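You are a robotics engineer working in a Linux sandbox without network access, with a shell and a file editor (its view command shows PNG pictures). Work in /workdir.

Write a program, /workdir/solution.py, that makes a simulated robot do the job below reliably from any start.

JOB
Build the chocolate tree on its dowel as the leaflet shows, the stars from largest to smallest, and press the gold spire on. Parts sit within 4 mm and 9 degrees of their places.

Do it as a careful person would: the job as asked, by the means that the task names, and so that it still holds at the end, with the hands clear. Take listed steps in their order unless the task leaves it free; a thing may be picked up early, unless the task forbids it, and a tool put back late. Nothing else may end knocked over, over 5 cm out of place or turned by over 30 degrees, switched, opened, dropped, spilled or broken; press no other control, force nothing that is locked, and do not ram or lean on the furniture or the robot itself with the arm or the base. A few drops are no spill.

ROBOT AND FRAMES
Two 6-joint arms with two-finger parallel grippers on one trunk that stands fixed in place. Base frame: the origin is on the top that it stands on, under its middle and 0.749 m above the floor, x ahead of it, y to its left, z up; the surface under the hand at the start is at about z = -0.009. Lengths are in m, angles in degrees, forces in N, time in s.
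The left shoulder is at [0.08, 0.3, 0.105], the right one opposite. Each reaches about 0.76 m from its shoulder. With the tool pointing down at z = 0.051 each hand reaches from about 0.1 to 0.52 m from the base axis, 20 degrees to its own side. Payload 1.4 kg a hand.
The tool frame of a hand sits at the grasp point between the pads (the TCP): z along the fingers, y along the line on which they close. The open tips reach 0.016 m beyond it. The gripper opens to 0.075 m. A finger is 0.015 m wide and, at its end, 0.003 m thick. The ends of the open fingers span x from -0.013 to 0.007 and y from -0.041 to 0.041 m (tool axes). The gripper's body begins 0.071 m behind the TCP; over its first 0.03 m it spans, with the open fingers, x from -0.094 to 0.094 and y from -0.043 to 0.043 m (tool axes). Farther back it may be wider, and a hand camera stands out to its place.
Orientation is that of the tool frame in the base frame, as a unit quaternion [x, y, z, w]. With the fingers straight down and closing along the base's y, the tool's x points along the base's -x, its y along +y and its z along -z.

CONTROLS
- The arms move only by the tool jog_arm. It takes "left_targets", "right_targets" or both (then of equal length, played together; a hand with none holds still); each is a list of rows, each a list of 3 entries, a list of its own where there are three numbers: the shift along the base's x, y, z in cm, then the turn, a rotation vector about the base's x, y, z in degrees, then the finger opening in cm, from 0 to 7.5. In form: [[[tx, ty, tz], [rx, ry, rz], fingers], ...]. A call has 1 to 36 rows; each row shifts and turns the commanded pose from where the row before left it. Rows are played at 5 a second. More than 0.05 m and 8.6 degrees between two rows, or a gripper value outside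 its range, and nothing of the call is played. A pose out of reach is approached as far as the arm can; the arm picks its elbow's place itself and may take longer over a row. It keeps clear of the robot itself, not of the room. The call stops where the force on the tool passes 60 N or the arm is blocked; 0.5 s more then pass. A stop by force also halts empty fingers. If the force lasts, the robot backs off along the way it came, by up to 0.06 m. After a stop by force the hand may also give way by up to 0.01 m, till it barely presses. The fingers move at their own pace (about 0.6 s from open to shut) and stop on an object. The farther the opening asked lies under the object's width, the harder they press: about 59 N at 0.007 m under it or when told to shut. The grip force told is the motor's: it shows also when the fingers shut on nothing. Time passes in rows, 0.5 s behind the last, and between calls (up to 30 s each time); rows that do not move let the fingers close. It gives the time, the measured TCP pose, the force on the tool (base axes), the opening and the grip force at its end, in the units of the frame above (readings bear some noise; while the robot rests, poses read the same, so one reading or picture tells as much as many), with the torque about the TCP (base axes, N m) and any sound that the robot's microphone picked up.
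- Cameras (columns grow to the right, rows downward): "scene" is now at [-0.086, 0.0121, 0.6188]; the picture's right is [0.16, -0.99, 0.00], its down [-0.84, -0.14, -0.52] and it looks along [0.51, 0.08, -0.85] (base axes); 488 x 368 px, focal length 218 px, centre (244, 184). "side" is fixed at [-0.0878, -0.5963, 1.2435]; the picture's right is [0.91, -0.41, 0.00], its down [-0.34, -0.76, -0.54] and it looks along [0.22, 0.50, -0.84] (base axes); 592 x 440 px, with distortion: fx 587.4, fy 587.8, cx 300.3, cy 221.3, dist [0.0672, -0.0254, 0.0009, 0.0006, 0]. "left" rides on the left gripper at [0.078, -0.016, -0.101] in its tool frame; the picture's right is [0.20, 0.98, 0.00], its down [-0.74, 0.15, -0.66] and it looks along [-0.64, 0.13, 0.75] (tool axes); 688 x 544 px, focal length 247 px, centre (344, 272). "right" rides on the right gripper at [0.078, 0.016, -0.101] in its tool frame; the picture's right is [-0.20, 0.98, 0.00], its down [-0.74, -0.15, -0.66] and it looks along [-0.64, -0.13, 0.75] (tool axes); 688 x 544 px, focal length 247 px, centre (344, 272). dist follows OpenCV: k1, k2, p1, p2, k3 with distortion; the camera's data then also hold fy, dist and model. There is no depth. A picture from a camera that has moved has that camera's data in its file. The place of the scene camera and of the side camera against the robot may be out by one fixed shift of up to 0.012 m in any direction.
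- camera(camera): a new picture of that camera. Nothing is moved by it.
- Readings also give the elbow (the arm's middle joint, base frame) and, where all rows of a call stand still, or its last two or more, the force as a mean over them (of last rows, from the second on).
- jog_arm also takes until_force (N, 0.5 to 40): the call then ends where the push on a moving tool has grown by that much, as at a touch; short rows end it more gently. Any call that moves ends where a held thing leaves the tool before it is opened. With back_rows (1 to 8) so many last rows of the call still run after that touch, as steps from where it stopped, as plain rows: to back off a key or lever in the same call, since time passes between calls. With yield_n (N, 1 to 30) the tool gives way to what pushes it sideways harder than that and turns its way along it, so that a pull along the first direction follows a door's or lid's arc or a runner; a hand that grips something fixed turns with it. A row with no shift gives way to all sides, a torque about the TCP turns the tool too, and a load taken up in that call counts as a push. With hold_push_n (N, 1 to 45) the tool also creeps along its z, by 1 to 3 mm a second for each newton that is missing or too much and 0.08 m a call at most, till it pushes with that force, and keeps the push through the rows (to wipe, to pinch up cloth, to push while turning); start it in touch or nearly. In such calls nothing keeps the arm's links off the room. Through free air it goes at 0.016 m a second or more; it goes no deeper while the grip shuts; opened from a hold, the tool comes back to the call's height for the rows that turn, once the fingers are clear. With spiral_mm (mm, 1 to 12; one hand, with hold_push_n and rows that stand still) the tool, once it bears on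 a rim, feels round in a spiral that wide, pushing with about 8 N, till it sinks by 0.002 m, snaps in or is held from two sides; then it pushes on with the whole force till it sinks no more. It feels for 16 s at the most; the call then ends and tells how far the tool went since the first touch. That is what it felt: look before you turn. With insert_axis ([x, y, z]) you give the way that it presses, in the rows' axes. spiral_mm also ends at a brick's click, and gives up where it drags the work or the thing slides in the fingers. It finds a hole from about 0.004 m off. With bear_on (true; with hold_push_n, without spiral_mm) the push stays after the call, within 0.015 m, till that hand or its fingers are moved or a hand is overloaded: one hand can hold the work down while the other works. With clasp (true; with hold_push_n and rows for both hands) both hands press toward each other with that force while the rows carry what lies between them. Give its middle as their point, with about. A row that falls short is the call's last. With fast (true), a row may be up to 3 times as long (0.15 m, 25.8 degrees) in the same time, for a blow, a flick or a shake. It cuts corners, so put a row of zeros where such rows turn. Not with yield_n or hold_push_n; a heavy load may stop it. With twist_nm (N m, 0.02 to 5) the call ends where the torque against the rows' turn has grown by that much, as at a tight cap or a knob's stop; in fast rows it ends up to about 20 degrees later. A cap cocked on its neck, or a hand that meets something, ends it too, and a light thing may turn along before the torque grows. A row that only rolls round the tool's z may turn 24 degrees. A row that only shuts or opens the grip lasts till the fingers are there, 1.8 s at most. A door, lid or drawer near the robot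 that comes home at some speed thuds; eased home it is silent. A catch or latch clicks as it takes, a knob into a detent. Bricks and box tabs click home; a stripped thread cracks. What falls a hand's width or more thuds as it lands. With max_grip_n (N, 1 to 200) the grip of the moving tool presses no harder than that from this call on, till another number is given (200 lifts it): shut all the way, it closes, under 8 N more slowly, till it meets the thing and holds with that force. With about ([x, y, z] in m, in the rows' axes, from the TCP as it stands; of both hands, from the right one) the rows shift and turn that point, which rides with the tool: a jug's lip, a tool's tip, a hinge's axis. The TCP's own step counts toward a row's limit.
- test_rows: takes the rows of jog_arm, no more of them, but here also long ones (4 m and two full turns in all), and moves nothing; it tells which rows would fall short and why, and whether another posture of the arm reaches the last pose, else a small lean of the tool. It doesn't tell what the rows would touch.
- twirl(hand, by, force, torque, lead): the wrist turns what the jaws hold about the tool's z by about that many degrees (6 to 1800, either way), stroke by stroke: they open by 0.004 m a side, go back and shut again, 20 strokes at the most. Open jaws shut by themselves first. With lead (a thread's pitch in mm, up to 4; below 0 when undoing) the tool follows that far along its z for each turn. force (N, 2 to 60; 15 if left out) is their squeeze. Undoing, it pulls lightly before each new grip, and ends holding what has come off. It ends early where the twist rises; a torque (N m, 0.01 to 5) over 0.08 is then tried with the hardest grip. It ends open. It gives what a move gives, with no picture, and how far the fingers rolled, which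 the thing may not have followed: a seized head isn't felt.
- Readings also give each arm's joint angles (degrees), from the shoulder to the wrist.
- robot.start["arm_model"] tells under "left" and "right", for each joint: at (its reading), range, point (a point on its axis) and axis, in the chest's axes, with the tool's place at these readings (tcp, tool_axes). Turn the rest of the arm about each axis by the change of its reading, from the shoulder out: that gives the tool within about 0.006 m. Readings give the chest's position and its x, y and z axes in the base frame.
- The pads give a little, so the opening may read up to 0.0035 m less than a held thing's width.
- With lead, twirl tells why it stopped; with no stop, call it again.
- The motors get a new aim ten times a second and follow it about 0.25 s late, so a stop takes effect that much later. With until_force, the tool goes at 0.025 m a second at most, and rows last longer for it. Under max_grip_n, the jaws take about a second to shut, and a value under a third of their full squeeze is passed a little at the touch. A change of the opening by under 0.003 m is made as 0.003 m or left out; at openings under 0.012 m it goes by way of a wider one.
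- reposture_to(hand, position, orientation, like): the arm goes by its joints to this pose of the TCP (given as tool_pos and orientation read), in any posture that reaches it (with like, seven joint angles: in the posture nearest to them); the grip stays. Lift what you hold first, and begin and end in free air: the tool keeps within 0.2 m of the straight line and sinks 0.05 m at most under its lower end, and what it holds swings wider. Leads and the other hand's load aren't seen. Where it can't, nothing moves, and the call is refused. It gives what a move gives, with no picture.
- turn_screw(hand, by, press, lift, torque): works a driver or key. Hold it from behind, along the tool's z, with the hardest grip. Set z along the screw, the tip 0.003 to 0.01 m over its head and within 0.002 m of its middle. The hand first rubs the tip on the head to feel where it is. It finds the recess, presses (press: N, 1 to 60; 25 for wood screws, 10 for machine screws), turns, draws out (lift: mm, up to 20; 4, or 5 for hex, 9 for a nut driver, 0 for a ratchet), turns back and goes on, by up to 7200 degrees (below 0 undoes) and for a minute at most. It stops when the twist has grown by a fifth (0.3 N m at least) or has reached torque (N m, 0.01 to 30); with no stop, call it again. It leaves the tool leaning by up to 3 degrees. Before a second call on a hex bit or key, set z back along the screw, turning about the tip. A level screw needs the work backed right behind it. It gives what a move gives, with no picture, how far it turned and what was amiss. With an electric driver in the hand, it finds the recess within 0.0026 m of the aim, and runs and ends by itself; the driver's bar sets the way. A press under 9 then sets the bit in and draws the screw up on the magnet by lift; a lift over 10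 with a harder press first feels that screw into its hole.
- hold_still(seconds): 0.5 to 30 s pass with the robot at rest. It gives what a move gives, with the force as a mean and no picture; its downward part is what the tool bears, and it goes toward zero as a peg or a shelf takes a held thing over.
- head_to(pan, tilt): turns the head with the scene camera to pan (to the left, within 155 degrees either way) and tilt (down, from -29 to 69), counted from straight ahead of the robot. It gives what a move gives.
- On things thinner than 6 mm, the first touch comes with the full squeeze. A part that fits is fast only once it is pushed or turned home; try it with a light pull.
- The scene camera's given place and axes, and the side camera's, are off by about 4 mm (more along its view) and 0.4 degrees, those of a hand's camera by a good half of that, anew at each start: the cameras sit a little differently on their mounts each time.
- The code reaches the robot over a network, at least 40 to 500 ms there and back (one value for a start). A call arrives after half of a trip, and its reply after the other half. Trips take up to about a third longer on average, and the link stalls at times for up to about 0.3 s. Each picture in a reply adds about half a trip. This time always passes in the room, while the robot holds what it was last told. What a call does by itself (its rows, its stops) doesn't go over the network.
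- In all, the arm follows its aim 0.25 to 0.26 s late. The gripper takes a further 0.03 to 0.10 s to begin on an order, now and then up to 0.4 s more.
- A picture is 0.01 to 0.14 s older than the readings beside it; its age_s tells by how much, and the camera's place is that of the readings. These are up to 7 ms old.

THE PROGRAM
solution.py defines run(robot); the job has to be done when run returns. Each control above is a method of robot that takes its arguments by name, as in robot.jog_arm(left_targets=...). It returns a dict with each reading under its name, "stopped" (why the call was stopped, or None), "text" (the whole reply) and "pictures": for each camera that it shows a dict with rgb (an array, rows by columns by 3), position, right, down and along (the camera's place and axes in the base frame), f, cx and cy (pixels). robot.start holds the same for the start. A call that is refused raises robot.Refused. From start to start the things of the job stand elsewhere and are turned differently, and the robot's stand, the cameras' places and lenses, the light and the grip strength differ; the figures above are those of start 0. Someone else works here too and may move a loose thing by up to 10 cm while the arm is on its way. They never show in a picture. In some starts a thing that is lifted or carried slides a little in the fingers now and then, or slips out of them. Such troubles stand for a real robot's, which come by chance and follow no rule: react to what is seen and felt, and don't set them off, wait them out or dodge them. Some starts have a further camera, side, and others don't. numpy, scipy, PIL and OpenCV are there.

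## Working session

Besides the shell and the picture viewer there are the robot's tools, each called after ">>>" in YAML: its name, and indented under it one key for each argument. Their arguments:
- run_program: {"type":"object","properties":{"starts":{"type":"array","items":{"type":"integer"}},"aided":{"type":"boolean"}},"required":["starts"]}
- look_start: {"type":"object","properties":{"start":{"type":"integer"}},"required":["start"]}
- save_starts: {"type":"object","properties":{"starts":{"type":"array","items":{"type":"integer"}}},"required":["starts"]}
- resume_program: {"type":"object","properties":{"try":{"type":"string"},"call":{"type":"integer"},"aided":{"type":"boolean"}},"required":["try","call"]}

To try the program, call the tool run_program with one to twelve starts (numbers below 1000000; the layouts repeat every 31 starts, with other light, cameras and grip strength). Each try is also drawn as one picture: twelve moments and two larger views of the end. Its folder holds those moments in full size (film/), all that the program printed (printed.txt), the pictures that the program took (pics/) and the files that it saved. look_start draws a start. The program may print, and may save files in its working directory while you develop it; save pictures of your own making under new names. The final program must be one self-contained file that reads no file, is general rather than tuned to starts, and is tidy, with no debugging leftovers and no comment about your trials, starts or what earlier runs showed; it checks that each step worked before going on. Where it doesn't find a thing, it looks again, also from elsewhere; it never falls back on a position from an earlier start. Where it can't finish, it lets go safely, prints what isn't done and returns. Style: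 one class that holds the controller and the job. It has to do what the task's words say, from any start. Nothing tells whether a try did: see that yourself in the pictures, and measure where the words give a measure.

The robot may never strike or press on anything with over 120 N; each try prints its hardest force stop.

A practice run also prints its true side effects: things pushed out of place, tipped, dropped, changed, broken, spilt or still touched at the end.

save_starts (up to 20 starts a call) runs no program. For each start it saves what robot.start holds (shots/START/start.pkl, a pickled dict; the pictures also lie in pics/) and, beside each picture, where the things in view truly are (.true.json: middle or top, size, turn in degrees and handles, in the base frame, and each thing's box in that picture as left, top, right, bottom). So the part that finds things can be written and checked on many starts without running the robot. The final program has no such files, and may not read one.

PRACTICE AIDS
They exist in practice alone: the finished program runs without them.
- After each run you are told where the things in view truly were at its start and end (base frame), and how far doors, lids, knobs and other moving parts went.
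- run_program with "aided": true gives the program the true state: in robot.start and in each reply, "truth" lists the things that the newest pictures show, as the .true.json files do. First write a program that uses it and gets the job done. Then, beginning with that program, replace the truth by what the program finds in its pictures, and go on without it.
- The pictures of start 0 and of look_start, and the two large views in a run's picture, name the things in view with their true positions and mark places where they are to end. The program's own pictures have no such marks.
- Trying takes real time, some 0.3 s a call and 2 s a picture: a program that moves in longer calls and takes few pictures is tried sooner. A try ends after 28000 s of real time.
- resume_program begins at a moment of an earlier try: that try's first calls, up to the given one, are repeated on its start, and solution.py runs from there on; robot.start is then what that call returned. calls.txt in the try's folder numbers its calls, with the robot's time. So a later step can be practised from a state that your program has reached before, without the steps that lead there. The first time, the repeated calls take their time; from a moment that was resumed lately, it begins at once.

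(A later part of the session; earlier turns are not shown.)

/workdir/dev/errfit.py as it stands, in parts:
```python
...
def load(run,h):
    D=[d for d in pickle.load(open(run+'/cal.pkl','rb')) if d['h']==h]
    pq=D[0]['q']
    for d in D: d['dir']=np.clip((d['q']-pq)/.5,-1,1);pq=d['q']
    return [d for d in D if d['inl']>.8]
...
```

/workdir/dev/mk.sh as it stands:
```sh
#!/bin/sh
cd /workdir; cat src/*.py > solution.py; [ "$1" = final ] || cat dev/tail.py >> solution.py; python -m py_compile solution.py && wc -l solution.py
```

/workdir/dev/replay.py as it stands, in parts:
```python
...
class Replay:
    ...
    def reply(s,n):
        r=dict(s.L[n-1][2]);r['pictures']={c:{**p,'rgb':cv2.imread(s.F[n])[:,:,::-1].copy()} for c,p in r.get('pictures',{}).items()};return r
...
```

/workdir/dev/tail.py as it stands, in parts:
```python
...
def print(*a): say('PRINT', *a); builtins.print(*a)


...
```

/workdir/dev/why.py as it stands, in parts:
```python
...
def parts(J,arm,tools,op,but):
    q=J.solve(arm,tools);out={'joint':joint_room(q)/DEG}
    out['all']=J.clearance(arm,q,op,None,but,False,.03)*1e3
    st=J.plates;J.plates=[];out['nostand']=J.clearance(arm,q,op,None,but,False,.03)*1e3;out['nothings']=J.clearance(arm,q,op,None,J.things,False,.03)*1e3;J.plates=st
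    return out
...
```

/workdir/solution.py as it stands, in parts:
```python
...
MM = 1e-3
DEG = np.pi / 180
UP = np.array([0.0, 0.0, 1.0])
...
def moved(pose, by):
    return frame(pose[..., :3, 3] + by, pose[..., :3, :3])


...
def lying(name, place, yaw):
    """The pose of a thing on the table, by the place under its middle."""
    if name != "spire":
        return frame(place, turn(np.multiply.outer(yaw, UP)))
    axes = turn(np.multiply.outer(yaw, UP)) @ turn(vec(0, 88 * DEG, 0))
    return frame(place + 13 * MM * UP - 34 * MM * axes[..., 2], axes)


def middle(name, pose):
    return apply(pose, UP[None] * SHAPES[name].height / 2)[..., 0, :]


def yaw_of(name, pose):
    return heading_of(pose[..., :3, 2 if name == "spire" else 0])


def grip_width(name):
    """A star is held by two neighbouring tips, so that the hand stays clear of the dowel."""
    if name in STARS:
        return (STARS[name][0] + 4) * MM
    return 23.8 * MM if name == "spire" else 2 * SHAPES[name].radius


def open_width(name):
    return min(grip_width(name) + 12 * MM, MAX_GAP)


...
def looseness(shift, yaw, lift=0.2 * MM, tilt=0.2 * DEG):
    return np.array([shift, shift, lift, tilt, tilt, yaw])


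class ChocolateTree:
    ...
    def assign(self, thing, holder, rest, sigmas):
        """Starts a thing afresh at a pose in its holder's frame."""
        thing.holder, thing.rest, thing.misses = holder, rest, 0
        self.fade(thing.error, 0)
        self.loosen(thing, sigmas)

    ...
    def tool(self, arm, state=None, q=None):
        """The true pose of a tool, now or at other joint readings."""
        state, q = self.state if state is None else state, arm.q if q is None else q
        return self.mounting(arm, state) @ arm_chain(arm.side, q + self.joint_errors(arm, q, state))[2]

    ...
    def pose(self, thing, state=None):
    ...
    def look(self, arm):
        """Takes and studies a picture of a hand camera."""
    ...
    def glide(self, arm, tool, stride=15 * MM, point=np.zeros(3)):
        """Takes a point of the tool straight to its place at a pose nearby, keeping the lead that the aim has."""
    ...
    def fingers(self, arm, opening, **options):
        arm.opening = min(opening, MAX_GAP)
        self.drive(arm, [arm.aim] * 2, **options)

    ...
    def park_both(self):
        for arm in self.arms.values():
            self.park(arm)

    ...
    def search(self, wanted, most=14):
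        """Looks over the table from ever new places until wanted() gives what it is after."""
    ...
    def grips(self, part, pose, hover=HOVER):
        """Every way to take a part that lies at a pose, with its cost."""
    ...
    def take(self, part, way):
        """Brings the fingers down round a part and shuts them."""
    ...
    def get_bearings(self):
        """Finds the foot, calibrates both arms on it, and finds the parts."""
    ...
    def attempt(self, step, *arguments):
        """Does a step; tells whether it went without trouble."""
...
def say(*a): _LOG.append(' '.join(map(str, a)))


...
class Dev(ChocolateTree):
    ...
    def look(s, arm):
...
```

>>> run_program:
  starts: [9,40]
  aided: true

```text
start 9: the program ran to its end; ended at 601 s after 394 calls; force stops 0; side effects: tr trunk broken; tr star5 broken; tr star0 was dropped, not set down; tr star3 was dropped, not set down; tr star1 was dropped, not set down; tr star2 was dropped, not set down; picture: runs/025_start9/film.png
truly, at the start (base frame, m): marble tree foot middle [0.299, 0.092, 0.098], turned -179.0 degrees; chocolate trunk middle [0.359, 0.489, 0.007], turned 98.0 degrees; chocolate star middle [0.535, -0.162, 0.0], turned 145.0 degrees; white chocolate ring middle [0.495, 0.126, 0.001], turned 122.0 degrees; chocolate star middle [0.25, 0.284, 0.0], turned -5.0 degrees; white chocolate ring middle [0.276, -0.178, 0.001], turned -75.0 degrees; chocolate star middle [0.44, 0.292, 0.0], turned 172.0 degrees; white chocolate ring middle [0.331, -0.184, 0.001], turned 131.0 degrees; chocolate star middle [0.416, -0.327, 0.0], turned 173.0 degrees; white chocolate ring middle [0.271, -0.053, 0.001], turned 141.0 degrees; chocolate star middle [0.514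, 0.431, 0.0], turned 113.0 degrees; white chocolate ring middle [0.482, 0.054, 0.001], turned 73.0 degrees; chocolate star middle [0.144, -0.171, 0.0], turned -145.0 degrees; gold spire middle [0.548, -0.022, 0.008], turned -180.0 degrees; chocolate tree leaflet middle [0.676, 0.233, 0.127], turned -93.0 degrees
truly, at the end (base frame, m): marble tree foot middle [0.302, 0.076, 0.098], turned -179.0 degrees; chocolate trunk middle [0.36, 0.488, 0.007], turned 98.0 degrees; chocolate star middle [0.313, -0.367, 0.0], turned 136.0 degrees; white chocolate ring middle [0.495, 0.126, 0.001], turned 122.0 degrees; chocolate star middle [0.253, 0.063, 0.024], turned 29.0 degrees; white chocolate ring middle [0.276, -0.178, 0.001], turned -75.0 degrees; chocolate star middle [0.299, 0.363, 0.0], turned 164.0 degrees; white chocolate ring middle [0.331, -0.184, 0.001], turned 131.0 degrees; chocolate star middle [0.302, -0.364, 0.012], turned 135.0 degrees; white chocolate ring middle [0.271, -0.053, 0.001], turned 141.0 degrees; chocolate star middle [0.287, 0.361, 0.012], turned 106.0 degrees; white chocolate ring middle [0.129, 0.232, 0.001], turned 148.0 degrees; chocolate star middle [0.145, -0.172, 0.0], turned -149.0 degrees; gold spire middle [0.548, -0.022, 0.008], turned -180.0 degrees; chocolate tree leaflet middle [0.676, 0.233, 0.127], turned -93.0 degrees
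Trouble: the left arm was stopped: stopped in row 2 (left hand): the held thing left the tool; the commanded pose is now the measured one.
Trouble: the right arm was stopped: stopped in row 2 (right hand): the held thing left the tool; the commanded pose is now the measured one.
Trouble: the star 1 isn't where it was.
Trouble: the right arm was stopped: stopped in row 2 (right hand): the held thing left the tool; the commanded pose is now the measured one.
Trouble: the star 2 isn't where it was.
Trouble: the left arm was stopped: stopped in row 2 (left hand): the held thing left the tool; the commanded pose is now the measured one.
Trouble: the star 3 isn't where it was.
Trouble: the right arm was stopped: stopped in row 2 (right hand): the held thing left the tool; the commanded pose is now the measured one.
Trouble: the star 4 isn't where it was.
Trouble: the left arm was stopped: stopped in row 2 (left hand): the held thing left the tool; the commanded pose is now the measured one.
Trouble: the star 5 isn't where it was.
Trouble: the left arm was stopped: stopped in row 2 (left hand): the held thing left the tool; the commanded pose is now the measured one.
Trouble: the star 6 isn't where it was.
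Trouble: the left arm was stopped: stopped in row 2 (left hand): the held thing left the tool; the commanded pose is now the measured one.
Trouble: the ring isn't where it was.
stack 0 snapped False calls 394 pics 51 clock 600.5 cpu 30

start 40: the program ran to its end; ended at 536 s after 371 calls; force stops 0; side effects: tr star2 was dropped, not set down; tr star1 was dropped, not set down; tr trunk was dropped, not set down; picture: runs/025_start40/film.png
truly, at the start (base frame, m): marble tree foot middle [0.299, 0.092, 0.098], turned -179.0 degrees; chocolate trunk middle [0.359, 0.489, 0.007], turned 98.0 degrees; chocolate star middle [0.535, -0.162, 0.0], turned 145.0 degrees; white chocolate ring middle [0.495, 0.126, 0.001], turned 122.0 degrees; chocolate star middle [0.25, 0.284, 0.0], turned -5.0 degrees; white chocolate ring middle [0.276, -0.178, 0.001], turned -75.0 degrees; chocolate star middle [0.44, 0.292, 0.0], turned 172.0 degrees; white chocolate ring middle [0.331, -0.184, 0.001], turned 131.0 degrees; chocolate star middle [0.416, -0.327, 0.0], turned 173.0 degrees; white chocolate ring middle [0.271, -0.053, 0.001], turned 141.0 degrees; chocolate star middle [0.514, 0.431, 0.0], turned 113.0 degrees; white chocolate ring middle [0.482, 0.054, 0.001], turned 73.0 degrees; chocolate star middle [0.144, -0.171, 0.0], turned -145.0 degrees; gold spire middle [0.548, -0.022, 0.008], turned -180.0 degrees; chocolate tree leaflet middle [0.676, 0.233, 0.127], turned -93.0 degrees
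truly, at the end (base frame, m): marble tree foot middle [0.299, 0.092, 0.098], turned -179.0 degrees; chocolate trunk middle [0.199, 0.317, 0.013], turned 82.0 degrees; chocolate star middle [0.536, -0.162, 0.0], turned 145.0 degrees; white chocolate ring middle [0.495, 0.126, 0.001], turned 122.0 degrees; chocolate star middle [0.32, -0.357, 0.0], turned -109.0 degrees; white chocolate ring middle [0.276, -0.178, 0.001], turned -75.0 degrees; chocolate star middle [0.285, 0.383, 0.0], turned 151.0 degrees; white chocolate ring middle [0.331, -0.183, 0.001], turned 132.0 degrees; chocolate star middle [0.416, -0.327, 0.0], turned 172.0 degrees; white chocolate ring middle [0.271, -0.053, 0.001], turned 141.0 degrees; chocolate star middle [0.515, 0.43, 0.0], turned 116.0 degrees; white chocolate ring middle [0.482, 0.054, 0.001], turned 73.0 degrees; chocolate star middle [0.244, 0.336, 0.007], turned 166.0 degrees; gold spire middle [0.548, -0.022, 0.008], turned -180.0 degrees
Trouble: the left arm was stopped: stopped in row 2 (left hand): the held thing left the tool; the commanded pose is now the measured one.
Trouble: the trunk isn't where it was.
Trouble: the right arm was stopped: stopped in row 2 (right hand): the held thing left the tool; the commanded pose is now the measured one.
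Trouble: the star 2 isn't where it was.
Trouble: the left arm was stopped: stopped in row 2 (left hand): the held thing left the tool; the commanded pose is now the measured one.
Trouble: the star 3 isn't where it was.
Trouble: the left arm was stopped: stopped in row 2 (left hand): the held thing left the tool; the commanded pose is now the measured one.
Trouble: the star 6 isn't where it was.
stack 0 snapped False calls 371 pics 46 clock 535.1 cpu 27
```

```bash
cd /workdir && grep -h "AIR" runs/025_start9/dev.txt;  grep -h "EXP\|PRINT" runs/025_start{9,40}/dev.txt
```

```text
AIR left 200 75:+0.0 50:+0.0 49:+1.0 48:-1.0 46.4:+0.6 44.4:-0.4 41.9:-0.9 38.9:-1.0 35.4:-0.4 31.4:-0.5 26.4:-0.4 20.4:-0.4 60:+0.1 53:+0.1 45:-0.1 36:+0.0 26:+0.0 27:-1.0 28:+1.0 29:+0.0 30:-1.0
AIR left 12 75:+0.0 50:+1.1 49:-0.8 48:+0.2 46.4:+1.8 44.4:-0.3 41.9:-0.7 38.9:-0.8 35.4:-0.3 31.4:+0.7 26.4:+0.3 20.4:+0.5 60:-0.2 53:+1.0 45:+0.4 36:+0.4 26:+1.7 27:+0.7 28:-0.3 29:-1.3 30:+0.7
AIR left 7 75:+0.0 50:+1.1 49:-0.8 48:+0.2 46.4:+0.6 44.4:-0.3 41.9:-0.7 38.9:+1.1 35.4:-0.7 31.4:-0.7 26.4:+1.3 20.4:+1.3 60:-0.4 53:-0.4 45:-1.2 36:-0.9 26:+0.0 27:-1.0 28:+1.1 29:+0.1 30:-0.9
AIR right 200 75:+0.0 50:+0.0 49:+1.0 48:-1.0 46.4:+0.6 44.4:-0.4 41.9:-0.9 38.9:-1.0 35.4:-0.4 31.4:-0.5 26.4:-0.4 20.4:-0.4 60:+0.1 53:+0.1 45:-0.1 36:+0.0 26:+0.0 27:-1.0 28:+1.0 29:+0.0 30:-1.0
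AIR right 12 75:-0.2 50:+0.8 49:-1.3 48:-0.3 46.4:+1.3 44.4:+0.4 41.9:+0.0 38.9:-0.1 35.4:-0.5 31.4:-0.6 26.4:+0.3 20.4:-0.7 60:-0.2 53:+1.0 45:+0.2 36:+0.3 26:+1.3 27:+0.3 28:-0.7 29:-1.7 30:+0.2
AIR right 7 75:-0.2 50:-0.3 49:+0.7 48:+1.7 46.4:-0.8 44.4:+1.2 41.9:+0.8 38.9:+0.9 35.4:+1.3 31.4:-0.7 26.4:+1.3 20.4:+0.3 60:-0.4 53:+0.8 45:-0.2 36:-0.2 26:+0.9 27:-0.1 28:-1.1 29:+1.0 30:+0.0
EXP trunk left [8,200] 8.5/0.2
PRINT Trouble: the left arm was stopped: stopped in row 2 (left hand): the held thing left the tool; the commanded pose is now the measured one.
EXP trunk left [8,200] 8.0/0.1 [-1,200] -1.1/0.0 [5,200] 5.0/0.1 [-1.5,200] -2.0/0.1
EXP star 1 right [4,200] 4.9/0.0
PRINT Trouble: the right arm was stopped: stopped in row 2 (right hand): the held thing left the tool; the commanded pose is now the measured one.
PRINT Trouble: the star 1 isn't where it was.
EXP star 2 right [2,200] 2.0/0.9
PRINT Trouble: the right arm was stopped: stopped in row 2 (right hand): the held thing left the tool; the commanded pose is now the measured one.
PRINT Trouble: the star 2 isn't where it was.
EXP star 3 left [2,7] 1.6/0.0 [-1.2,7] -0.8/3.3 [2,7] 2.1/0.1 [-1.6,7] -0.9/4.3 [2,7] 2.0/0.1
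PRINT Trouble: the left arm was stopped: stopped in row 2 (left hand): the held thing left the tool; the commanded pose is now the measured one.
PRINT Trouble: the star 3 isn't where it was.
EXP star 4 right [6,200] 5.8/0.1
PRINT Trouble: the right arm was stopped: stopped in row 2 (right hand): the held thing left the tool; the commanded pose is now the measured one.
PRINT Trouble: the star 4 isn't where it was.
EXP star 5 left [3,40] 3.3/0.0
PRINT Trouble: the left arm was stopped: stopped in row 2 (left hand): the held thing left the tool; the commanded pose is now the measured one.
PRINT Trouble: the star 5 isn't where it was.
EXP star 6 left [2,200] 2.3/0.1 [-1.4,200] -0.9/4.3
PRINT Trouble: the left arm was stopped: stopped in row 2 (left hand): the held thing left the tool; the commanded pose is now the measured one.
PRINT Trouble: the star 6 isn't where it was.
EXP ring left [2,200] 1.7/0.1 [-1.4,200] -1.0/1.8 [2,200] 2.0/0.0
PRINT Trouble: the left arm was stopped: stopped in row 2 (left hand): the held thing left the tool; the commanded pose is now the measured one.
PRINT Trouble: the ring isn't where it was.
EXP trunk left [8,200] 8.4/0.1
PRINT Trouble: the left arm was stopped: stopped in row 2 (left hand): the held thing left the tool; the commanded pose is now the measured one.
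PRINT Trouble: the trunk isn't where it was.
EXP star 1 right [4,200] 4.9/0.1 [-1,200] -0.2/5.0 [4,200] 3.8/0.1 [-1.5,200] -0.4/8.1 [4,200] 3.6/0.0 [-2,200] -0.6/10.6
EXP star 2 right [2,200] 2.0/0.0
PRINT Trouble: the right arm was stopped: stopped in row 2 (right hand): the held thing left the tool; the commanded pose is now the measured one.
PRINT Trouble: the star 2 isn't where it was.
EXP star 3 left [2,7] 3.4/0.1
PRINT Trouble: the left arm was stopped: stopped in row 2 (left hand): the held thing left the tool; the commanded pose is now the measured one.
PRINT Trouble: the star 3 isn't where it was.
EXP star 4 right [6,200] 6.5/0.1 [-1.2,200] -0.4/7.0 [6,200] 5.6/0.0 [-1.6,200] -0.4/8.0 [6,200] 5.6/0.1 [-2,200] -0.6/11.0
EXP star 5 left [3,40] 2.6/0.2 [-1.2,40] -0.5/6.3 [3,40] 2.5/0.2 [-1.6,40] -0.6/7.7 [3,40] 3.4/0.1 [-2,40] -0.9/12.3
EXP star 6 left [2,200] 2.0/0.0
PRINT Trouble: the left arm was stopped: stopped in row 2 (left hand): the held thing left the tool; the commanded pose is now the measured one.
PRINT Trouble: the star 6 isn't where it was.
EXP ring right [2,200] 2.4/0.0 [-1.4,200] -0.8/4.5 [2,200] 2.2/0.1 [-2,200] -1.1/8.0 [2,200] 1.9/0.0 [-2.6,200] -1.7/23.1
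```

```bash
cd /workdir && python - <<'E'
import pickle,numpy as np
for d in ('025_start9','025_start40'):
  st,L=pickle.load(open('runs/%s/log.pkl'%d,'rb'));print(d)
  for i,(n,k,r) in enumerate(L,1):
    if n=='jog_arm' and r.get('stopped'):
        a='left' if 'left_targets' in k else 'right'
        rows=k[a+'_targets'];nx=next(l for l in L[i:] if l[0]=='jog_arm' and a+'_targets' in l[1])
        print(i,a,len(rows),'%.2f'%rows[-1][2],k.get('max_grip_n'),L[i-2][2][a+'_finger_gap'],'->',r[a+'_finger_gap'],r[a+'_gripper_force'],'dt %.1f'%(r['clock']-L[i-2][2]['clock']),'| next',nx[1][a+'_targets'][-1][2],nx[2][a+'_finger_gap'],nx[2][a+'_gripper_force'])
E
```

```text
025_start9
191 left 2 3.66 200 0.0461 -> 0.0365 0.0 dt 1.9 | next 3.6600000000000006 0.0365 0.1
223 right 2 6.90 200 0.0749 -> 0.068 8.3 dt 1.7 | next 6.9 0.068 8.3
253 right 2 6.08 200 0.064 -> 0.0603 8.5 dt 1.7 | next 6.08 0.0588 0.0
281 left 2 5.20 7 0.056 -> 0.0522 4.6 dt 1.5 | next 5.2 0.0522 3.7
306 right 2 4.58 200 0.0528 -> 0.0454 10.0 dt 1.2 | next 4.58 0.0454 10.1
331 left 2 3.88 40 0.0433 -> 0.0384 8.8 dt 1.7 | next 3.88 0.0384 8.4
358 left 2 3.00 200 0.0321 -> 0.0295 0.1 dt 1.4 | next 3.0000000000000004 0.0297 0.0
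386 left 2 2.60 200 0.03 -> 0.0258 56.4 dt 1.4 | next 2.6 0.0258 56.2
025_start40
193 left 2 3.66 200 0.046 -> 0.0362 55.5 dt 2.1 | next 3.6600000000000006 0.0362 55.5
244 right 2 6.08 200 0.064 -> 0.0605 55.5 dt 1.3 | next 6.08 0.0605 54.8
267 left 2 5.28 7 0.0574 -> 0.0526 56.6 dt 1.5 | next 5.28 0.0526 57.0
338 left 2 3.16 200 0.035 -> 0.0317 58.0 dt 1.6 | next 3.16 0.0317 57.7
```

```bash
cd /workdir && cat > dev/x9.py <<'E'

class Dev(Dev):
    def run(s):
        s.get_bearings()
        for k, seq in ((1, 2), (3, 3.5), (5, 5), (7, 7), (9, 8), (11, 1)):
            part = s.parts[k]; s.target = part; s.seq = seq
            for _ in range(2):
                s.search(lambda: part.holder)
                if s.attempt(s.one, part): break

    def grasp(s, arm, part):
        o = ['EXP', part.name, arm.name, s.seq]; w = grip_width(part.name)
        def gap(t): o.append('%s %.1f/%.0f' % (t, (arm.gap - w) * 1e3, s.reply[arm.name + '_gripper_force']))
        try:
            for d in (5, 12, 3, 8, 6, 10, 4, 7, 9, 11, 5.5, 12):
                s.fingers(arm, w + d * MM, max_grip_n=s.seq); o.append('| %.1f' % ((arm.gap - w) * 1e3))
                s.fingers(arm, 0); s.fingers(arm, 0); gap('')
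        finally: say(*o)
        return True

    def one(s, part):
        s.park_both(); spot = middle(part.name, s.pose(part)) * [1, 1, 0]; yaw = yaw_of(part.name, s.pose(part))
        way = min(s.grips(part, s.pose(part)), key=lambda w: w.cost + 3 * (w.tilt - .6) ** 2); arm = way.arm
        s.take(part, way); arm.load = None
        s.assign(part, s.table, lying(part.name, spot, yaw), looseness(2 * MM, 3 * DEG))
        s.fingers(arm, open_width(part.name)); s.glide(arm, moved(s.tool(arm), .05 * UP)); s.look(arm)
E
sh dev/mk.sh && cat dev/x9.py >> solution.py
```

```text
1932 solution.py
```

>>> run_program:
  starts: [9]
  aided: true

```text
start 9: the program ran to its end; ended at 570 s after 369 calls; force stops 0; side effects: tr star0 broken; tr star1 broken; tr star2 broken; tr star3 broken; tr star4 broken; tr star5 broken; picture: runs/026_start9/film.png
truly, at the start (base frame, m): marble tree foot middle [0.299, 0.092, 0.098], turned -179.0 degrees; chocolate trunk middle [0.359, 0.489, 0.007], turned 98.0 degrees; chocolate star middle [0.535, -0.162, 0.0], turned 145.0 degrees; white chocolate ring middle [0.495, 0.126, 0.001], turned 122.0 degrees; chocolate star middle [0.25, 0.284, 0.0], turned -5.0 degrees; white chocolate ring middle [0.276, -0.178, 0.001], turned -75.0 degrees; chocolate star middle [0.44, 0.292, 0.0], turned 172.0 degrees; white chocolate ring middle [0.331, -0.184, 0.001], turned 131.0 degrees; chocolate star middle [0.416, -0.327, 0.0], turned 173.0 degrees; white chocolate ring middle [0.271, -0.053, 0.001], turned 141.0 degrees; chocolate star middle [0.514, 0.431, 0.0], turned 113.0 degrees; white chocolate ring middle [0.482, 0.054, 0.001], turned 73.0 degrees; chocolate star middle [0.144, -0.171, 0.0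], turned -145.0 degrees; gold spire middle [0.548, -0.022, 0.008], turned -180.0 degrees; chocolate tree leaflet middle [0.676, 0.233, 0.127], turned -93.0 degrees
truly, at the end (base frame, m): marble tree foot middle [0.299, 0.092, 0.098], turned -179.0 degrees; chocolate trunk middle [0.359, 0.489, 0.007], turned 98.0 degrees; chocolate star middle [0.536, -0.163, 0.0], turned 144.0 degrees; white chocolate ring middle [0.495, 0.126, 0.001], turned 122.0 degrees; chocolate star middle [0.25, 0.287, 0.0], turned -4.0 degrees; white chocolate ring middle [0.276, -0.178, 0.001], turned -75.0 degrees; chocolate star middle [0.44, 0.292, 0.0], turned 172.0 degrees; white chocolate ring middle [0.331, -0.184, 0.001], turned 131.0 degrees; chocolate star middle [0.416, -0.327, 0.0], turned 173.0 degrees; white chocolate ring middle [0.271, -0.053, 0.001], turned 141.0 degrees; chocolate star middle [0.514, 0.431, 0.0], turned 113.0 degrees; white chocolate ring middle [0.482, 0.054, 0.001], turned 73.0 degrees; chocolate star middle [0.144, -0.172, 0.0], turned -145.0 degrees; gold spire middle [0.548, -0.022, 0.008], turned -180.0 degrees
stack 0 snapped False calls 369 pics 36 clock 569.6 cpu 16
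```

```bash
cd /workdir && grep -h "EXP\|PRINT" runs/026_start9/dev.txt
```

```text
EXP star 1 right 2 | 5.0  -0.6/3 | 5.0  -0.6/2 | 3.4  -2.4/5 | 5.0  -7.4/4 | 4.6  -7.1/2 | 4.9  -6.9/2 | 4.2  -7.8/7 | 5.0  -10.1/5 | 4.9  -10.1/6 | 4.9  -9.7/3 | 5.0  -9.7/2 | 5.0  -9.7/2
EXP star 2 right 3.5 | 4.1  -1.0/4 | 12.1  -7.3/5 | 2.8  -8.2/6 | 7.7  -8.7/5 | 6.2  -8.9/6 | 10.0  -9.8/7 | 4.2  -9.6/6 | 7.3  -9.6/6 | 9.3  -10.5/6 | 10.5  -10.3/6 | 5.3  -10.8/6 | 12.1  -10.9/5
EXP star 3 left 5 | 6.1  -2.1/5 | 11.9  -2.1/6 | 2.8  -2.1/5 | 7.9  -3.3/4 | 5.6  -3.5/6 | 9.6  -3.9/5 | 4.1  -4.0/5 | 7.0  -3.9/5 | 9.1  -4.4/5 | 11.5  -5.1/5 | 5.9  -5.1/6 | 11.8  -5.1/5
EXP star 4 right 7 | 4.1  -1.1/5 | 11.9  -1.5/8 | 2.6  -1.5/9 | 7.5  -4.0/6 | 6.1  -4.9/6 | 10.1  -5.4/5 | 4.7  -5.6/7 | 7.5  -6.0/5 | 9.0  -6.4/10 | 10.5  -6.4/9 | 5.6  -6.3/6 | 11.7  -6.7/6
EXP star 5 left 8 | 5.9  -1.5/8 | 12.5  -1.8/9 | 3.3  -2.1/9 | 7.9  -3.7/6 | 6.3  -3.9/9 | 10.1  -4.0/10 | 4.0  -4.0/10 | 7.0  -4.2/9 | 8.9  -4.2/10 | 11.0  -5.1/6 | 5.9  -5.0/5 | 11.9  -5.0/5
EXP star 6 left 1 | 4.0  -0.9/6 | 11.9  -2.5/5 | 3.5  -2.2/2 | 7.7  -3.7/5 | 6.2  -4.6/4 | 10.4  -4.2/2 | 3.8  -4.6/4 | 7.5  -4.3/2 | 8.7  -5.8/4 | 11.2  -5.8/6 | 5.1  -7.2/6 | 11.7  -7.7/6
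```

```bash
cd /workdir && cat > dev/x10.py <<'E'

class Dev(Dev):
    def run(s):
        s.get_bearings()
        for k, seq in ((1, (1, -2, 200)), (3, (1, -2, 7)), (5, (2, -2, 200)), (7, (1, -2, 12)), (9, (1, -2, 200)), (11, (2, -1, 200)), (0, (1, -2, 200))):
            part = s.parts[k]; s.target = part; s.seq = seq
            for _ in range(2):
                s.search(lambda: part.holder)
                if s.attempt(s.one, part): break

    def grasp(s, arm, part):
        o = ['EXP', part.name, arm.name, s.seq]; w = round(grip_width(part.name), 3)
        def go(c, f):
            try: s.fingers(arm, c, max_grip_n=f); t = ''
            except RuntimeError: t = '!'
            return '%s%.1f/%.0f' % (t, (arm.gap - w) * 1e3, s.reply[arm.name + '_gripper_force'])
        a, b, f = s.seq
        for d in range(7):
            go(w + 12 * MM, 200); o += ['|', go(w + a * MM, 200).split('/')[0], go(w + b * MM, f)]
        o += ['||', go(0, 7), go(0, 7)]
        say(*o)
        return True

    def one(s, part):
        s.park_both(); spot = middle(part.name, s.pose(part)) * [1, 1, 0]; yaw = yaw_of(part.name, s.pose(part))
        way = min(s.grips(part, s.pose(part)), key=lambda w: w.cost + 3 * (w.tilt - .6) ** 2); arm = way.arm
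        s.take(part, way); arm.load = None
        s.assign(part, s.table, lying(part.name, spot, yaw), looseness(2 * MM, 3 * DEG))
        s.fingers(arm, open_width(part.name)); s.glide(arm, moved(s.tool(arm), .05 * UP)); s.look(arm)
E
sh dev/mk.sh && cat dev/x10.py >> solution.py
```

```text
1932 solution.py
```

>>> run_program:
  starts: [9,16]
  aided: true

```text
start 9: the program ran to its end; ended at 490 s after 346 calls; force stops 0; side effects: tr star0 broken; tr star2 broken; tr star3 broken; tr star5 broken; picture: runs/027_start9/film.png
truly, at the start (base frame, m): marble tree foot middle [0.299, 0.092, 0.098], turned -179.0 degrees; chocolate trunk middle [0.359, 0.489, 0.007], turned 98.0 degrees; chocolate star middle [0.535, -0.162, 0.0], turned 145.0 degrees; white chocolate ring middle [0.495, 0.126, 0.001], turned 122.0 degrees; chocolate star middle [0.25, 0.284, 0.0], turned -5.0 degrees; white chocolate ring middle [0.276, -0.178, 0.001], turned -75.0 degrees; chocolate star middle [0.44, 0.292, 0.0], turned 172.0 degrees; white chocolate ring middle [0.331, -0.184, 0.001], turned 131.0 degrees; chocolate star middle [0.416, -0.327, 0.0], turned 173.0 degrees; white chocolate ring middle [0.271, -0.053, 0.001], turned 141.0 degrees; chocolate star middle [0.514, 0.431, 0.0], turned 113.0 degrees; white chocolate ring middle [0.482, 0.054, 0.001], turned 73.0 degrees; chocolate star middle [0.144, -0.171, 0.0], turned -145.0 degrees; gold spire middle [0.548, -0.022, 0.008], turned -180.0 degrees; chocolate tree leaflet middle [0.676, 0.233, 0.127], turned -93.0 degrees
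truly, at the end (base frame, m): marble tree foot middle [0.299, 0.092, 0.098], turned -179.0 degrees; chocolate trunk middle [0.36, 0.488, 0.007], turned 98.0 degrees; chocolate star middle [0.544, -0.229, 0.0], turned 145.0 degrees; white chocolate ring middle [0.495, 0.126, 0.001], turned 122.0 degrees; chocolate star middle [0.25, 0.285, 0.0], turned -4.0 degrees; white chocolate ring middle [0.276, -0.178, 0.001], turned -75.0 degrees; chocolate star middle [0.442, 0.292, 0.0], turned 172.0 degrees; white chocolate ring middle [0.331, -0.184, 0.001], turned 131.0 degrees; chocolate star middle [0.417, -0.327, 0.0], turned 173.0 degrees; white chocolate ring middle [0.271, -0.053, 0.001], turned 141.0 degrees; chocolate star middle [0.514, 0.431, 0.0], turned 113.0 degrees; white chocolate ring middle [0.482, 0.054, 0.001], turned 73.0 degrees; chocolate star middle [0.144, -0.172, 0.0], turned -146.0 degrees; gold spire middle [0.548, -0.022, 0.008], turned -180.0 degrees; chocolate tree leaflet middle [0.676, 0.233, 0.127], turned -93.0 degrees
Trouble: the star 1 isn't where it was.
stack 0 snapped False calls 346 pics 41 clock 489.9 cpu 20

start 16: the program ran to its end; ended at 404 s after 353 calls; force stops 0; side effects: tr star5 broken; picture: runs/027_start16/film.png
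truly, at the start (base frame, m): marble tree foot middle [0.346, 0.091, 0.1], turned -81.0 degrees; chocolate trunk middle [0.224, 0.153, 0.01], turned 87.0 degrees; chocolate star middle [0.621, -0.132, 0.003], turned -111.0 degrees; white chocolate ring middle [0.265, 0.224, 0.004], turned 87.0 degrees; chocolate star middle [0.296, 0.379, 0.003], turned 35.0 degrees; white chocolate ring middle [0.448, -0.082, 0.004], turned 107.0 degrees; chocolate star middle [0.445, 0.291, 0.003], turned 94.0 degrees; white chocolate ring middle [0.296, -0.194, 0.004], turned 142.0 degrees; chocolate star middle [0.559, 0.034, 0.003], turned -51.0 degrees; white chocolate ring middle [0.365, -0.243, 0.004], turned 132.0 degrees; chocolate star middle [0.495, 0.422, 0.003], turned 114.0 degrees; white chocolate ring middle [0.373, -0.058, 0.004], turned -124.0 degrees; chocolate star middle [0.197, 0.057, 0.003], turned -111.0 degrees; gold spire middle [0.409, -0.148, 0.01], turned 120.0 degrees; chocolate tree leaflet middle [0.653, 0.313, 0.129], turned -93.0 degrees
truly, at the end (base frame, m): marble tree foot middle [0.346, 0.091, 0.1], turned -81.0 degrees; chocolate trunk middle [0.224, 0.153, 0.01], turned 87.0 degrees; chocolate star middle [0.622, -0.132, 0.003], turned -110.0 degrees; white chocolate ring middle [0.265, 0.224, 0.004], turned 87.0 degrees; chocolate star middle [0.296, 0.379, 0.003], turned 35.0 degrees; white chocolate ring middle [0.448, -0.082, 0.004], turned 107.0 degrees; chocolate star middle [0.446, 0.291, 0.003], turned 94.0 degrees; white chocolate ring middle [0.296, -0.194, 0.004], turned 142.0 degrees; chocolate star middle [0.559, 0.033, 0.003], turned -50.0 degrees; white chocolate ring middle [0.365, -0.243, 0.004], turned 132.0 degrees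; chocolate star middle [0.496, 0.423, 0.003], turned 113.0 degrees; white chocolate ring middle [0.373, -0.058, 0.004], turned -124.0 degrees; chocolate star middle [0.197, 0.054, 0.003], turned -108.0 degrees; gold spire middle [0.409, -0.148, 0.01], turned 120.0 degrees; chocolate tree leaflet middle [0.653, 0.313, 0.129], turned -93.0 degrees
stack 0 snapped False calls 353 pics 38 clock 404.0 cpu 18
```

```bash
cd /workdir && grep -h "EXP\|PRINT" runs/027_start{9,16}/dev.txt
```

```text
PRINT Trouble: the star 1 isn't where it was.
EXP star 1 right (1, -2, 200) | 1.0 !-1.5/0 | 1.0 -2.1/0 | 0.8 -2.1/0 | 0.8 -2.1/0 | 0.8 -2.1/0 | 0.8 -2.1/0 | 0.8 -2.1/0 || -8.7/6 -8.7/7
EXP star 2 right (1, -2, 7) | 1.0 -1.1/5 | 0.9 -1.2/6 | 0.9 -1.2/6 | 0.9 -1.2/6 | 0.9 -1.2/6 | 0.9 -1.2/6 | 0.7 -1.2/6 || -1.2/6 -1.2/6
EXP star 3 left (2, -2, 200) | 2.0 !-2.3/0 | 1.6 -2.3/0 | 1.6 -2.3/0 | 1.6 -2.3/0 | 1.6 -2.3/0 | 1.6 -2.3/0 | 1.6 -2.3/0 || -8.2/6 -8.1/7
EXP star 4 right (1, -2, 12) | 0.7 -1.6/10 | 1.4 -1.4/7 | 0.6 -1.8/10 | 1.2 -1.6/7 | 1.4 !-4.7/7 | 1.0 -3.0/0 | 1.0 -2.1/0 || -7.9/6 -7.9/7
EXP star 5 left (1, -2, 200) | 0.9 -1.2/6 | 0.7 -1.4/6 | 0.7 -1.4/6 | 0.7 -1.4/6 | 0.7 -1.4/6 | 0.7 -1.4/5 | 0.7 -1.4/6 || -1.4/6 -1.4/6
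EXP star 6 left (2, -1, 200) | 1.7 -0.7/3 | 2.3 -1.8/9 | 2.1 -0.7/0 | 2.3 -0.7/0 | 2.3 -0.7/0 | 2.4 -0.7/1 | 2.4 -0.5/0 || -3.5/6 -3.5/5
EXP trunk left (1, -2, 200) | 1.5 -1.0/14 | 0.9 -1.2/14 | 0.8 -1.2/14 | 0.8 -1.2/14 | 0.8 -1.2/14 | 0.8 -1.2/14 | 0.8 -1.0/14 || -0.8/8 -0.8/8
EXP star 1 right (1, -2, 200) | 1.0 -0.8/8 | 1.0 -0.8/8 | 1.0 -0.8/7 | 1.0 -0.8/7 | 1.0 -0.8/6 | 1.0 -0.8/7 | 1.0 -0.8/7 || -0.8/7 -0.8/7
EXP star 2 left (1, -2, 7) | 1.0 -0.8/7 | 1.2 -0.8/6 | 1.2 -0.7/7 | 1.4 -0.7/6 | 1.4 -0.7/6 | 1.4 -1.0/10 | 0.9 -0.9/7 || -0.9/7 -0.9/7
EXP star 3 left (2, -2, 200) | 2.2 -0.7/6 | 2.3 -0.7/6 | 2.3 -0.8/7 | 2.2 -0.7/6 | 2.3 -0.7/7 | 2.3 -0.8/7 | 2.2 -0.7/6 || -0.7/6 -0.7/7
EXP star 4 right (1, -2, 12) | 1.0 -0.9/7 | 1.1 -0.8/6 | 1.2 -0.8/6 | 1.2 -0.8/6 | 1.2 -0.8/6 | 1.2 -0.8/6 | 1.2 -0.8/6 || -0.8/6 -0.8/5
EXP star 5 left (1, -2, 200) | 1.3 -0.6/6 | 1.3 -0.6/6 | 1.3 -0.6/6 | 1.3 -0.6/6 | 1.3 -0.6/6 | 1.3 -0.6/6 | 1.3 -0.6/6 || -0.6/6 -0.6/6
EXP star 6 left (2, -1, 200) | 2.2 !-1.1/13 | 1.7 -0.5/5 | 2.3 !-4.4/37 | 2.3 -0.7/0 | 2.3 -0.7/0 | 2.3 -0.7/0 | 2.3 -0.7/0 || -3.5/8 -3.5/8
EXP trunk right (1, -2, 200) | 1.2 -0.4/8 | 0.6 -0.6/10 | 1.4 -0.7/12 | 1.4 -0.6/7 | 0.5 -0.6/10 | 1.4 -0.7/13 | 1.4 -0.6/7 || -0.6/7 -0.6/7
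```

```bash
cd /workdir && cat > dev/x11.py <<'E'

class Dev(Dev):
    def run(s):
        s.get_bearings()
        for k, seq in ((1, 0), (3, 1), (5, 0), (7, 1), (9, 0), (11, 1), (0, 0)):
            part = s.parts[k]; s.target = part; s.seq = seq
            for _ in range(2):
                s.search(lambda: part.holder)
                if s.attempt(s.one, part): break

    def grasp(s, arm, part):
        o = ['EXP', part.name, arm.name, s.seq]; w = round(grip_width(part.name), 3)
        def go(c, f):
            try: s.fingers(arm, c, max_grip_n=f); t = ''
            except RuntimeError: t = '!'
            return '%s%.1f/%.0f' % (t, (arm.gap - w) * 1e3, s.reply[arm.name + '_gripper_force'])
        for d in range(9):
            go(w + 12 * MM, 200); o += ['|', go(w + MM, 7 if s.seq else 200).split('/')[0], go(w - 2 * MM, 7)]
        o += ['||', go(0, 7), go(0, 7)]
        say(*o)
        return True

    def one(s, part):
        s.park_both(); spot = middle(part.name, s.pose(part)) * [1, 1, 0]; yaw = yaw_of(part.name, s.pose(part))
        way = min(s.grips(part, s.pose(part)), key=lambda w: w.cost + 3 * (w.tilt - .6) ** 2); arm = way.arm
        s.take(part, way); arm.load = None
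        s.assign(part, s.table, lying(part.name, spot, yaw), looseness(2 * MM, 3 * DEG))
        s.fingers(arm, open_width(part.name)); s.glide(arm, moved(s.tool(arm), .05 * UP)); s.look(arm)
E
sh dev/mk.sh && cat dev/x11.py >> solution.py
```

```text
1932 solution.py
```

>>> run_program:
  starts: [9,16]
  aided: true

```text
start 9: the program ran to its end; ended at 543 s after 385 calls; force stops 0; side effects: tr star0 broken; tr star1 broken; tr star2 broken; tr star3 broken; tr star4 broken; tr star5 broken; picture: runs/028_start9/film.png
truly, at the start (base frame, m): marble tree foot middle [0.299, 0.092, 0.098], turned -179.0 degrees; chocolate trunk middle [0.359, 0.489, 0.007], turned 98.0 degrees; chocolate star middle [0.535, -0.162, 0.0], turned 145.0 degrees; white chocolate ring middle [0.495, 0.126, 0.001], turned 122.0 degrees; chocolate star middle [0.25, 0.284, 0.0], turned -5.0 degrees; white chocolate ring middle [0.276, -0.178, 0.001], turned -75.0 degrees; chocolate star middle [0.44, 0.292, 0.0], turned 172.0 degrees; white chocolate ring middle [0.331, -0.184, 0.001], turned 131.0 degrees; chocolate star middle [0.416, -0.327, 0.0], turned 173.0 degrees; white chocolate ring middle [0.271, -0.053, 0.001], turned 141.0 degrees; chocolate star middle [0.514, 0.431, 0.0], turned 113.0 degrees; white chocolate ring middle [0.482, 0.054, 0.001], turned 73.0 degrees; chocolate star middle [0.144, -0.171, 0.0], turned -145.0 degrees; gold spire middle [0.548, -0.022, 0.008], turned -180.0 degrees; chocolate tree leaflet middle [0.676, 0.233, 0.127], turned -93.0 degrees
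truly, at the end (base frame, m): marble tree foot middle [0.299, 0.092, 0.098], turned -179.0 degrees; chocolate trunk middle [0.359, 0.489, 0.007], turned 99.0 degrees; chocolate star middle [0.536, -0.161, 0.0], turned 146.0 degrees; white chocolate ring middle [0.495, 0.126, 0.001], turned 122.0 degrees; chocolate star middle [0.25, 0.285, 0.0], turned -6.0 degrees; white chocolate ring middle [0.276, -0.178, 0.001], turned -75.0 degrees; chocolate star middle [0.441, 0.292, 0.0], turned 171.0 degrees; white chocolate ring middle [0.331, -0.184, 0.001], turned 131.0 degrees; chocolate star middle [0.416, -0.327, 0.0], turned 172.0 degrees; white chocolate ring middle [0.271, -0.053, 0.001], turned 141.0 degrees; chocolate star middle [0.514, 0.432, 0.0], turned 113.0 degrees; white chocolate ring middle [0.482, 0.054, 0.001], turned 73.0 degrees; chocolate star middle [0.144, -0.172, 0.0], turned -146.0 degrees; gold spire middle [0.548, -0.022, 0.008], turned -180.0 degrees; chocolate tree leaflet middle [0.676, 0.233, 0.127], turned -93.0 degrees
stack 0 snapped False calls 385 pics 40 clock 542.7 cpu 22

start 16: the program ran to its end; ended at 453 s after 378 calls; force stops 0; side effects: tr star1 broken; picture: runs/028_start16/film.png
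truly, at the start (base frame, m): marble tree foot middle [0.346, 0.091, 0.1], turned -81.0 degrees; chocolate trunk middle [0.224, 0.153, 0.01], turned 87.0 degrees; chocolate star middle [0.621, -0.132, 0.003], turned -111.0 degrees; white chocolate ring middle [0.265, 0.224, 0.004], turned 87.0 degrees; chocolate star middle [0.296, 0.379, 0.003], turned 35.0 degrees; white chocolate ring middle [0.448, -0.082, 0.004], turned 107.0 degrees; chocolate star middle [0.445, 0.291, 0.003], turned 94.0 degrees; white chocolate ring middle [0.296, -0.194, 0.004], turned 142.0 degrees; chocolate star middle [0.559, 0.034, 0.003], turned -51.0 degrees; white chocolate ring middle [0.365, -0.243, 0.004], turned 132.0 degrees; chocolate star middle [0.495, 0.422, 0.003], turned 114.0 degrees; white chocolate ring middle [0.373, -0.058, 0.004], turned -124.0 degrees; chocolate star middle [0.197, 0.057, 0.003], turned -111.0 degrees; gold spire middle [0.409, -0.148, 0.01], turned 120.0 degrees; chocolate tree leaflet middle [0.653, 0.313, 0.129], turned -93.0 degrees
truly, at the end (base frame, m): marble tree foot middle [0.346, 0.091, 0.1], turned -81.0 degrees; chocolate trunk middle [0.224, 0.153, 0.01], turned 87.0 degrees; chocolate star middle [0.622, -0.132, 0.003], turned -111.0 degrees; white chocolate ring middle [0.265, 0.224, 0.004], turned 87.0 degrees; chocolate star middle [0.297, 0.379, 0.003], turned 36.0 degrees; white chocolate ring middle [0.448, -0.082, 0.004], turned 107.0 degrees; chocolate star middle [0.446, 0.291, 0.003], turned 94.0 degrees; white chocolate ring middle [0.296, -0.194, 0.004], turned 142.0 degrees; chocolate star middle [0.559, 0.034, 0.003], turned -51.0 degrees; white chocolate ring middle [0.365, -0.243, 0.004], turned 132.0 degrees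; chocolate star middle [0.43, 0.404, 0.003], turned 115.0 degrees; white chocolate ring middle [0.373, -0.058, 0.004], turned -124.0 degrees; chocolate star middle [0.196, 0.056, 0.003], turned -110.0 degrees; gold spire middle [0.409, -0.148, 0.01], turned 120.0 degrees; chocolate tree leaflet middle [0.653, 0.313, 0.129], turned -93.0 degrees
Trouble: the star 5 isn't where it was.
stack 0 snapped False calls 378 pics 42 clock 452.9 cpu 19
```

```bash
cd /workdir && grep -h "EXP\|PRINT" runs/028_start{9,16}/dev.txt
```

```text
EXP star 1 right 0 | 1.0 -1.1/6 | 0.8 -1.3/6 | 0.8 -1.8/8 | 1.0 -1.3/5 | 0.7 -1.4/5 | 0.6 -1.4/6 | 0.6 -1.5/5 | 1.5 !-2.0/0 | 1.0 -2.0/0 || -7.6/8 -7.6/8
EXP star 2 right 1 | 1.1 -1.5/8 | 2.5 -1.5/8 | 0.6 -1.2/6 | -0.3 !-2.2/0 | -0.3 -3.2/0 | -0.3 -3.2/0 | -0.3 -3.2/0 | 0.2 -2.9/0 | 0.4 -2.6/0 || -8.4/8 -8.4/8
EXP star 3 left 0 | 1.0 -1.1/6 | 0.9 -1.1/6 | 0.9 -1.1/6 | 0.9 -1.1/6 | 0.9 -1.6/10 | 1.4 !-7.7/25 | 0.5 -2.5/0 | 0.5 -2.5/0 | 0.5 -2.5/0 || -7.7/5 -7.7/5
EXP star 4 right 1 | 1.9 -1.2/6 | 1.9 !-1.6/4 | 0.9 !-2.8/2 | 1.9 -2.2/0 | -0.2 -3.2/0 | -0.2 -3.2/0 | -0.2 -3.2/0 | -0.2 -3.2/0 | -0.1 -3.0/0 || -7.7/9 -7.7/9
EXP star 5 left 0 | 1.3 !-1.9/0 | 1.2 -1.9/0 | 1.2 -1.9/0 | 1.2 -1.9/0 | 1.2 -1.9/0 | 1.2 -1.9/0 | 1.2 -1.9/0 | 1.2 -1.9/0 | 1.2 -1.9/0 || -7.0/6 -7.0/5
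EXP star 6 left 1 | 1.2 -1.5/8 | 0.6 !-2.1/9 | 0.7 -1.6/4 | 0.5 -2.3/0 | 0.2 -0.8/0 | 2.1 -3.2/0 | -0.2 -1.2/0 | 1.9 -1.2/0 | -0.2 -1.2/0 || -7.1/6 -7.1/6
EXP trunk left 0 | 0.9 -0.8/7 | 1.2 -0.8/6 | 1.3 -0.6/6 | 1.3 -0.6/6 | 1.3 -0.9/10 | 1.1 -1.0/12 | 1.1 -0.8/7 | 1.2 -0.8/6 | 1.3 -0.6/6 || -0.6/6 -0.6/6
EXP star 1 right 0 | 1.0 -0.8/8 | 1.0 -0.8/7 | 1.0 -0.8/8 | 1.0 -0.8/7 | 1.0 -0.8/7 | 1.0 -0.8/7 | 1.0 -1.1/11 | 0.9 -0.8/8 | 1.0 -0.8/7 || -0.8/7 -0.8/7
EXP star 2 left 1 | 0.2 -0.9/7 | 0.2 !-6.3/31 | 0.2 -0.8/0 | 2.2 -0.8/0 | 0.2 -2.8/0 | 0.2 -2.8/0 | 0.2 -3.8/0 | 0.2 -2.8/0 | 2.2 -0.8/0 || -5.2/8 -5.2/8
EXP star 3 left 0 | 0.7 -1.0/8 | 1.1 -0.8/7 | 1.2 -0.7/6 | 1.3 -0.7/6 | 1.3 -0.7/6 | 1.3 -0.7/5 | 1.3 -0.7/6 | 1.3 -0.7/6 | 1.3 -0.7/6 || -0.7/6 -0.7/6
EXP star 4 right 1 | 0.0 !-2.8/8 | -0.1 -2.4/3 | 1.6 -1.4/0 | 1.6 -1.4/0 | 2.6 -1.4/0 | 1.6 -2.1/2 | 2.0 -1.2/0 | -0.2 -2.5/4 | 0.5 -2.6/5 || -2.6/5 -2.6/5
PRINT Trouble: the star 5 isn't where it was.
EXP star 5 left 0 | 1.4 -1.0/10 | 1.0 -0.8/7 | 1.2 -0.6/6 | 1.3 -0.6/5 | 1.3 -0.6/6 | 1.3 -0.6/6 | 1.3 -0.6/6 | 1.3 -0.6/5 | 1.3 -1.0/9 || -1.0/10 -1.0/9
EXP star 6 left 1 | 2.0 -0.8/7 | 0.1 -0.7/6 | 2.3 -0.8/8 | 0.1 -0.7/5 | 0.4 -0.8/8 | 0.0 -0.7/6 | 0.2 -0.8/7 | 2.0 -0.8/7 | 0.1 -0.8/6 || -0.8/6 -0.8/6
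EXP trunk right 0 | 0.5 -0.7/10 | 1.4 -0.6/7 | 0.5 -0.7/11 | 1.4 -0.6/7 | 0.5 -0.7/10 | 1.4 -0.6/7 | 0.5 -0.7/10 | 1.4 -0.6/7 | 0.5 -0.7/11 || -0.7/11 -0.7/10
```

```bash
cd /workdir && python - <<'E'
s=open('dev/x9.py').read()
s=s.replace("((1, 2), (3, 3.5), (5, 5), (7, 7), (9, 8), (11, 1))","((1, 5), (3, 12), (5, 7), (7, 12), (9, 16), (11, 24))")
s=s.replace("for d in (5, 12, 3, 8, 6, 10, 4, 7, 9, 11, 5.5, 12):","for d in [s.seq] * 12:").replace("max_grip_n=s.seq","max_grip_n=8")
open('dev/x12.py','w').write(s)
E
sh dev/mk.sh && cat dev/x12.py >> solution.py
```

```text
1932 solution.py
```

>>> run_program:
  starts: [9]
  aided: true

```text
start 9: the program ran to its end; ended at 562 s after 355 calls; force stops 0; side effects: tr star1 broken; tr star2 broken; tr star3 broken; tr star4 broken; tr star5 broken; picture: runs/029_start9/film.png
truly, at the start (base frame, m): marble tree foot middle [0.299, 0.092, 0.098], turned -179.0 degrees; chocolate trunk middle [0.359, 0.489, 0.007], turned 98.0 degrees; chocolate star middle [0.535, -0.162, 0.0], turned 145.0 degrees; white chocolate ring middle [0.495, 0.126, 0.001], turned 122.0 degrees; chocolate star middle [0.25, 0.284, 0.0], turned -5.0 degrees; white chocolate ring middle [0.276, -0.178, 0.001], turned -75.0 degrees; chocolate star middle [0.44, 0.292, 0.0], turned 172.0 degrees; white chocolate ring middle [0.331, -0.184, 0.001], turned 131.0 degrees; chocolate star middle [0.416, -0.327, 0.0], turned 173.0 degrees; white chocolate ring middle [0.271, -0.053, 0.001], turned 141.0 degrees; chocolate star middle [0.514, 0.431, 0.0], turned 113.0 degrees; white chocolate ring middle [0.482, 0.054, 0.001], turned 73.0 degrees; chocolate star middle [0.144, -0.171, 0.0], turned -145.0 degrees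; gold spire middle [0.548, -0.022, 0.008], turned -180.0 degrees; chocolate tree leaflet middle [0.676, 0.233, 0.127], turned -93.0 degrees
truly, at the end (base frame, m): marble tree foot middle [0.299, 0.092, 0.098], turned -179.0 degrees; chocolate trunk middle [0.359, 0.489, 0.007], turned 98.0 degrees; chocolate star middle [0.536, -0.161, 0.0], turned 145.0 degrees; white chocolate ring middle [0.495, 0.126, 0.001], turned 122.0 degrees; chocolate star middle [0.249, 0.285, 0.0], turned -5.0 degrees; white chocolate ring middle [0.276, -0.178, 0.001], turned -75.0 degrees; chocolate star middle [0.441, 0.292, 0.0], turned 173.0 degrees; white chocolate ring middle [0.331, -0.184, 0.001], turned 131.0 degrees; chocolate star middle [0.417, -0.327, 0.0], turned 174.0 degrees; white chocolate ring middle [0.271, -0.053, 0.001], turned 141.0 degrees; chocolate star middle [0.514, 0.432, 0.0], turned 113.0 degrees; white chocolate ring middle [0.482, 0.054, 0.001], turned 73.0 degrees; chocolate star middle [0.143, -0.171, 0.0], turned -146.0 degrees; gold spire middle [0.548, -0.022, 0.008], turned -180.0 degrees
stack 0 snapped False calls 355 pics 37 clock 561.9 cpu 15
```

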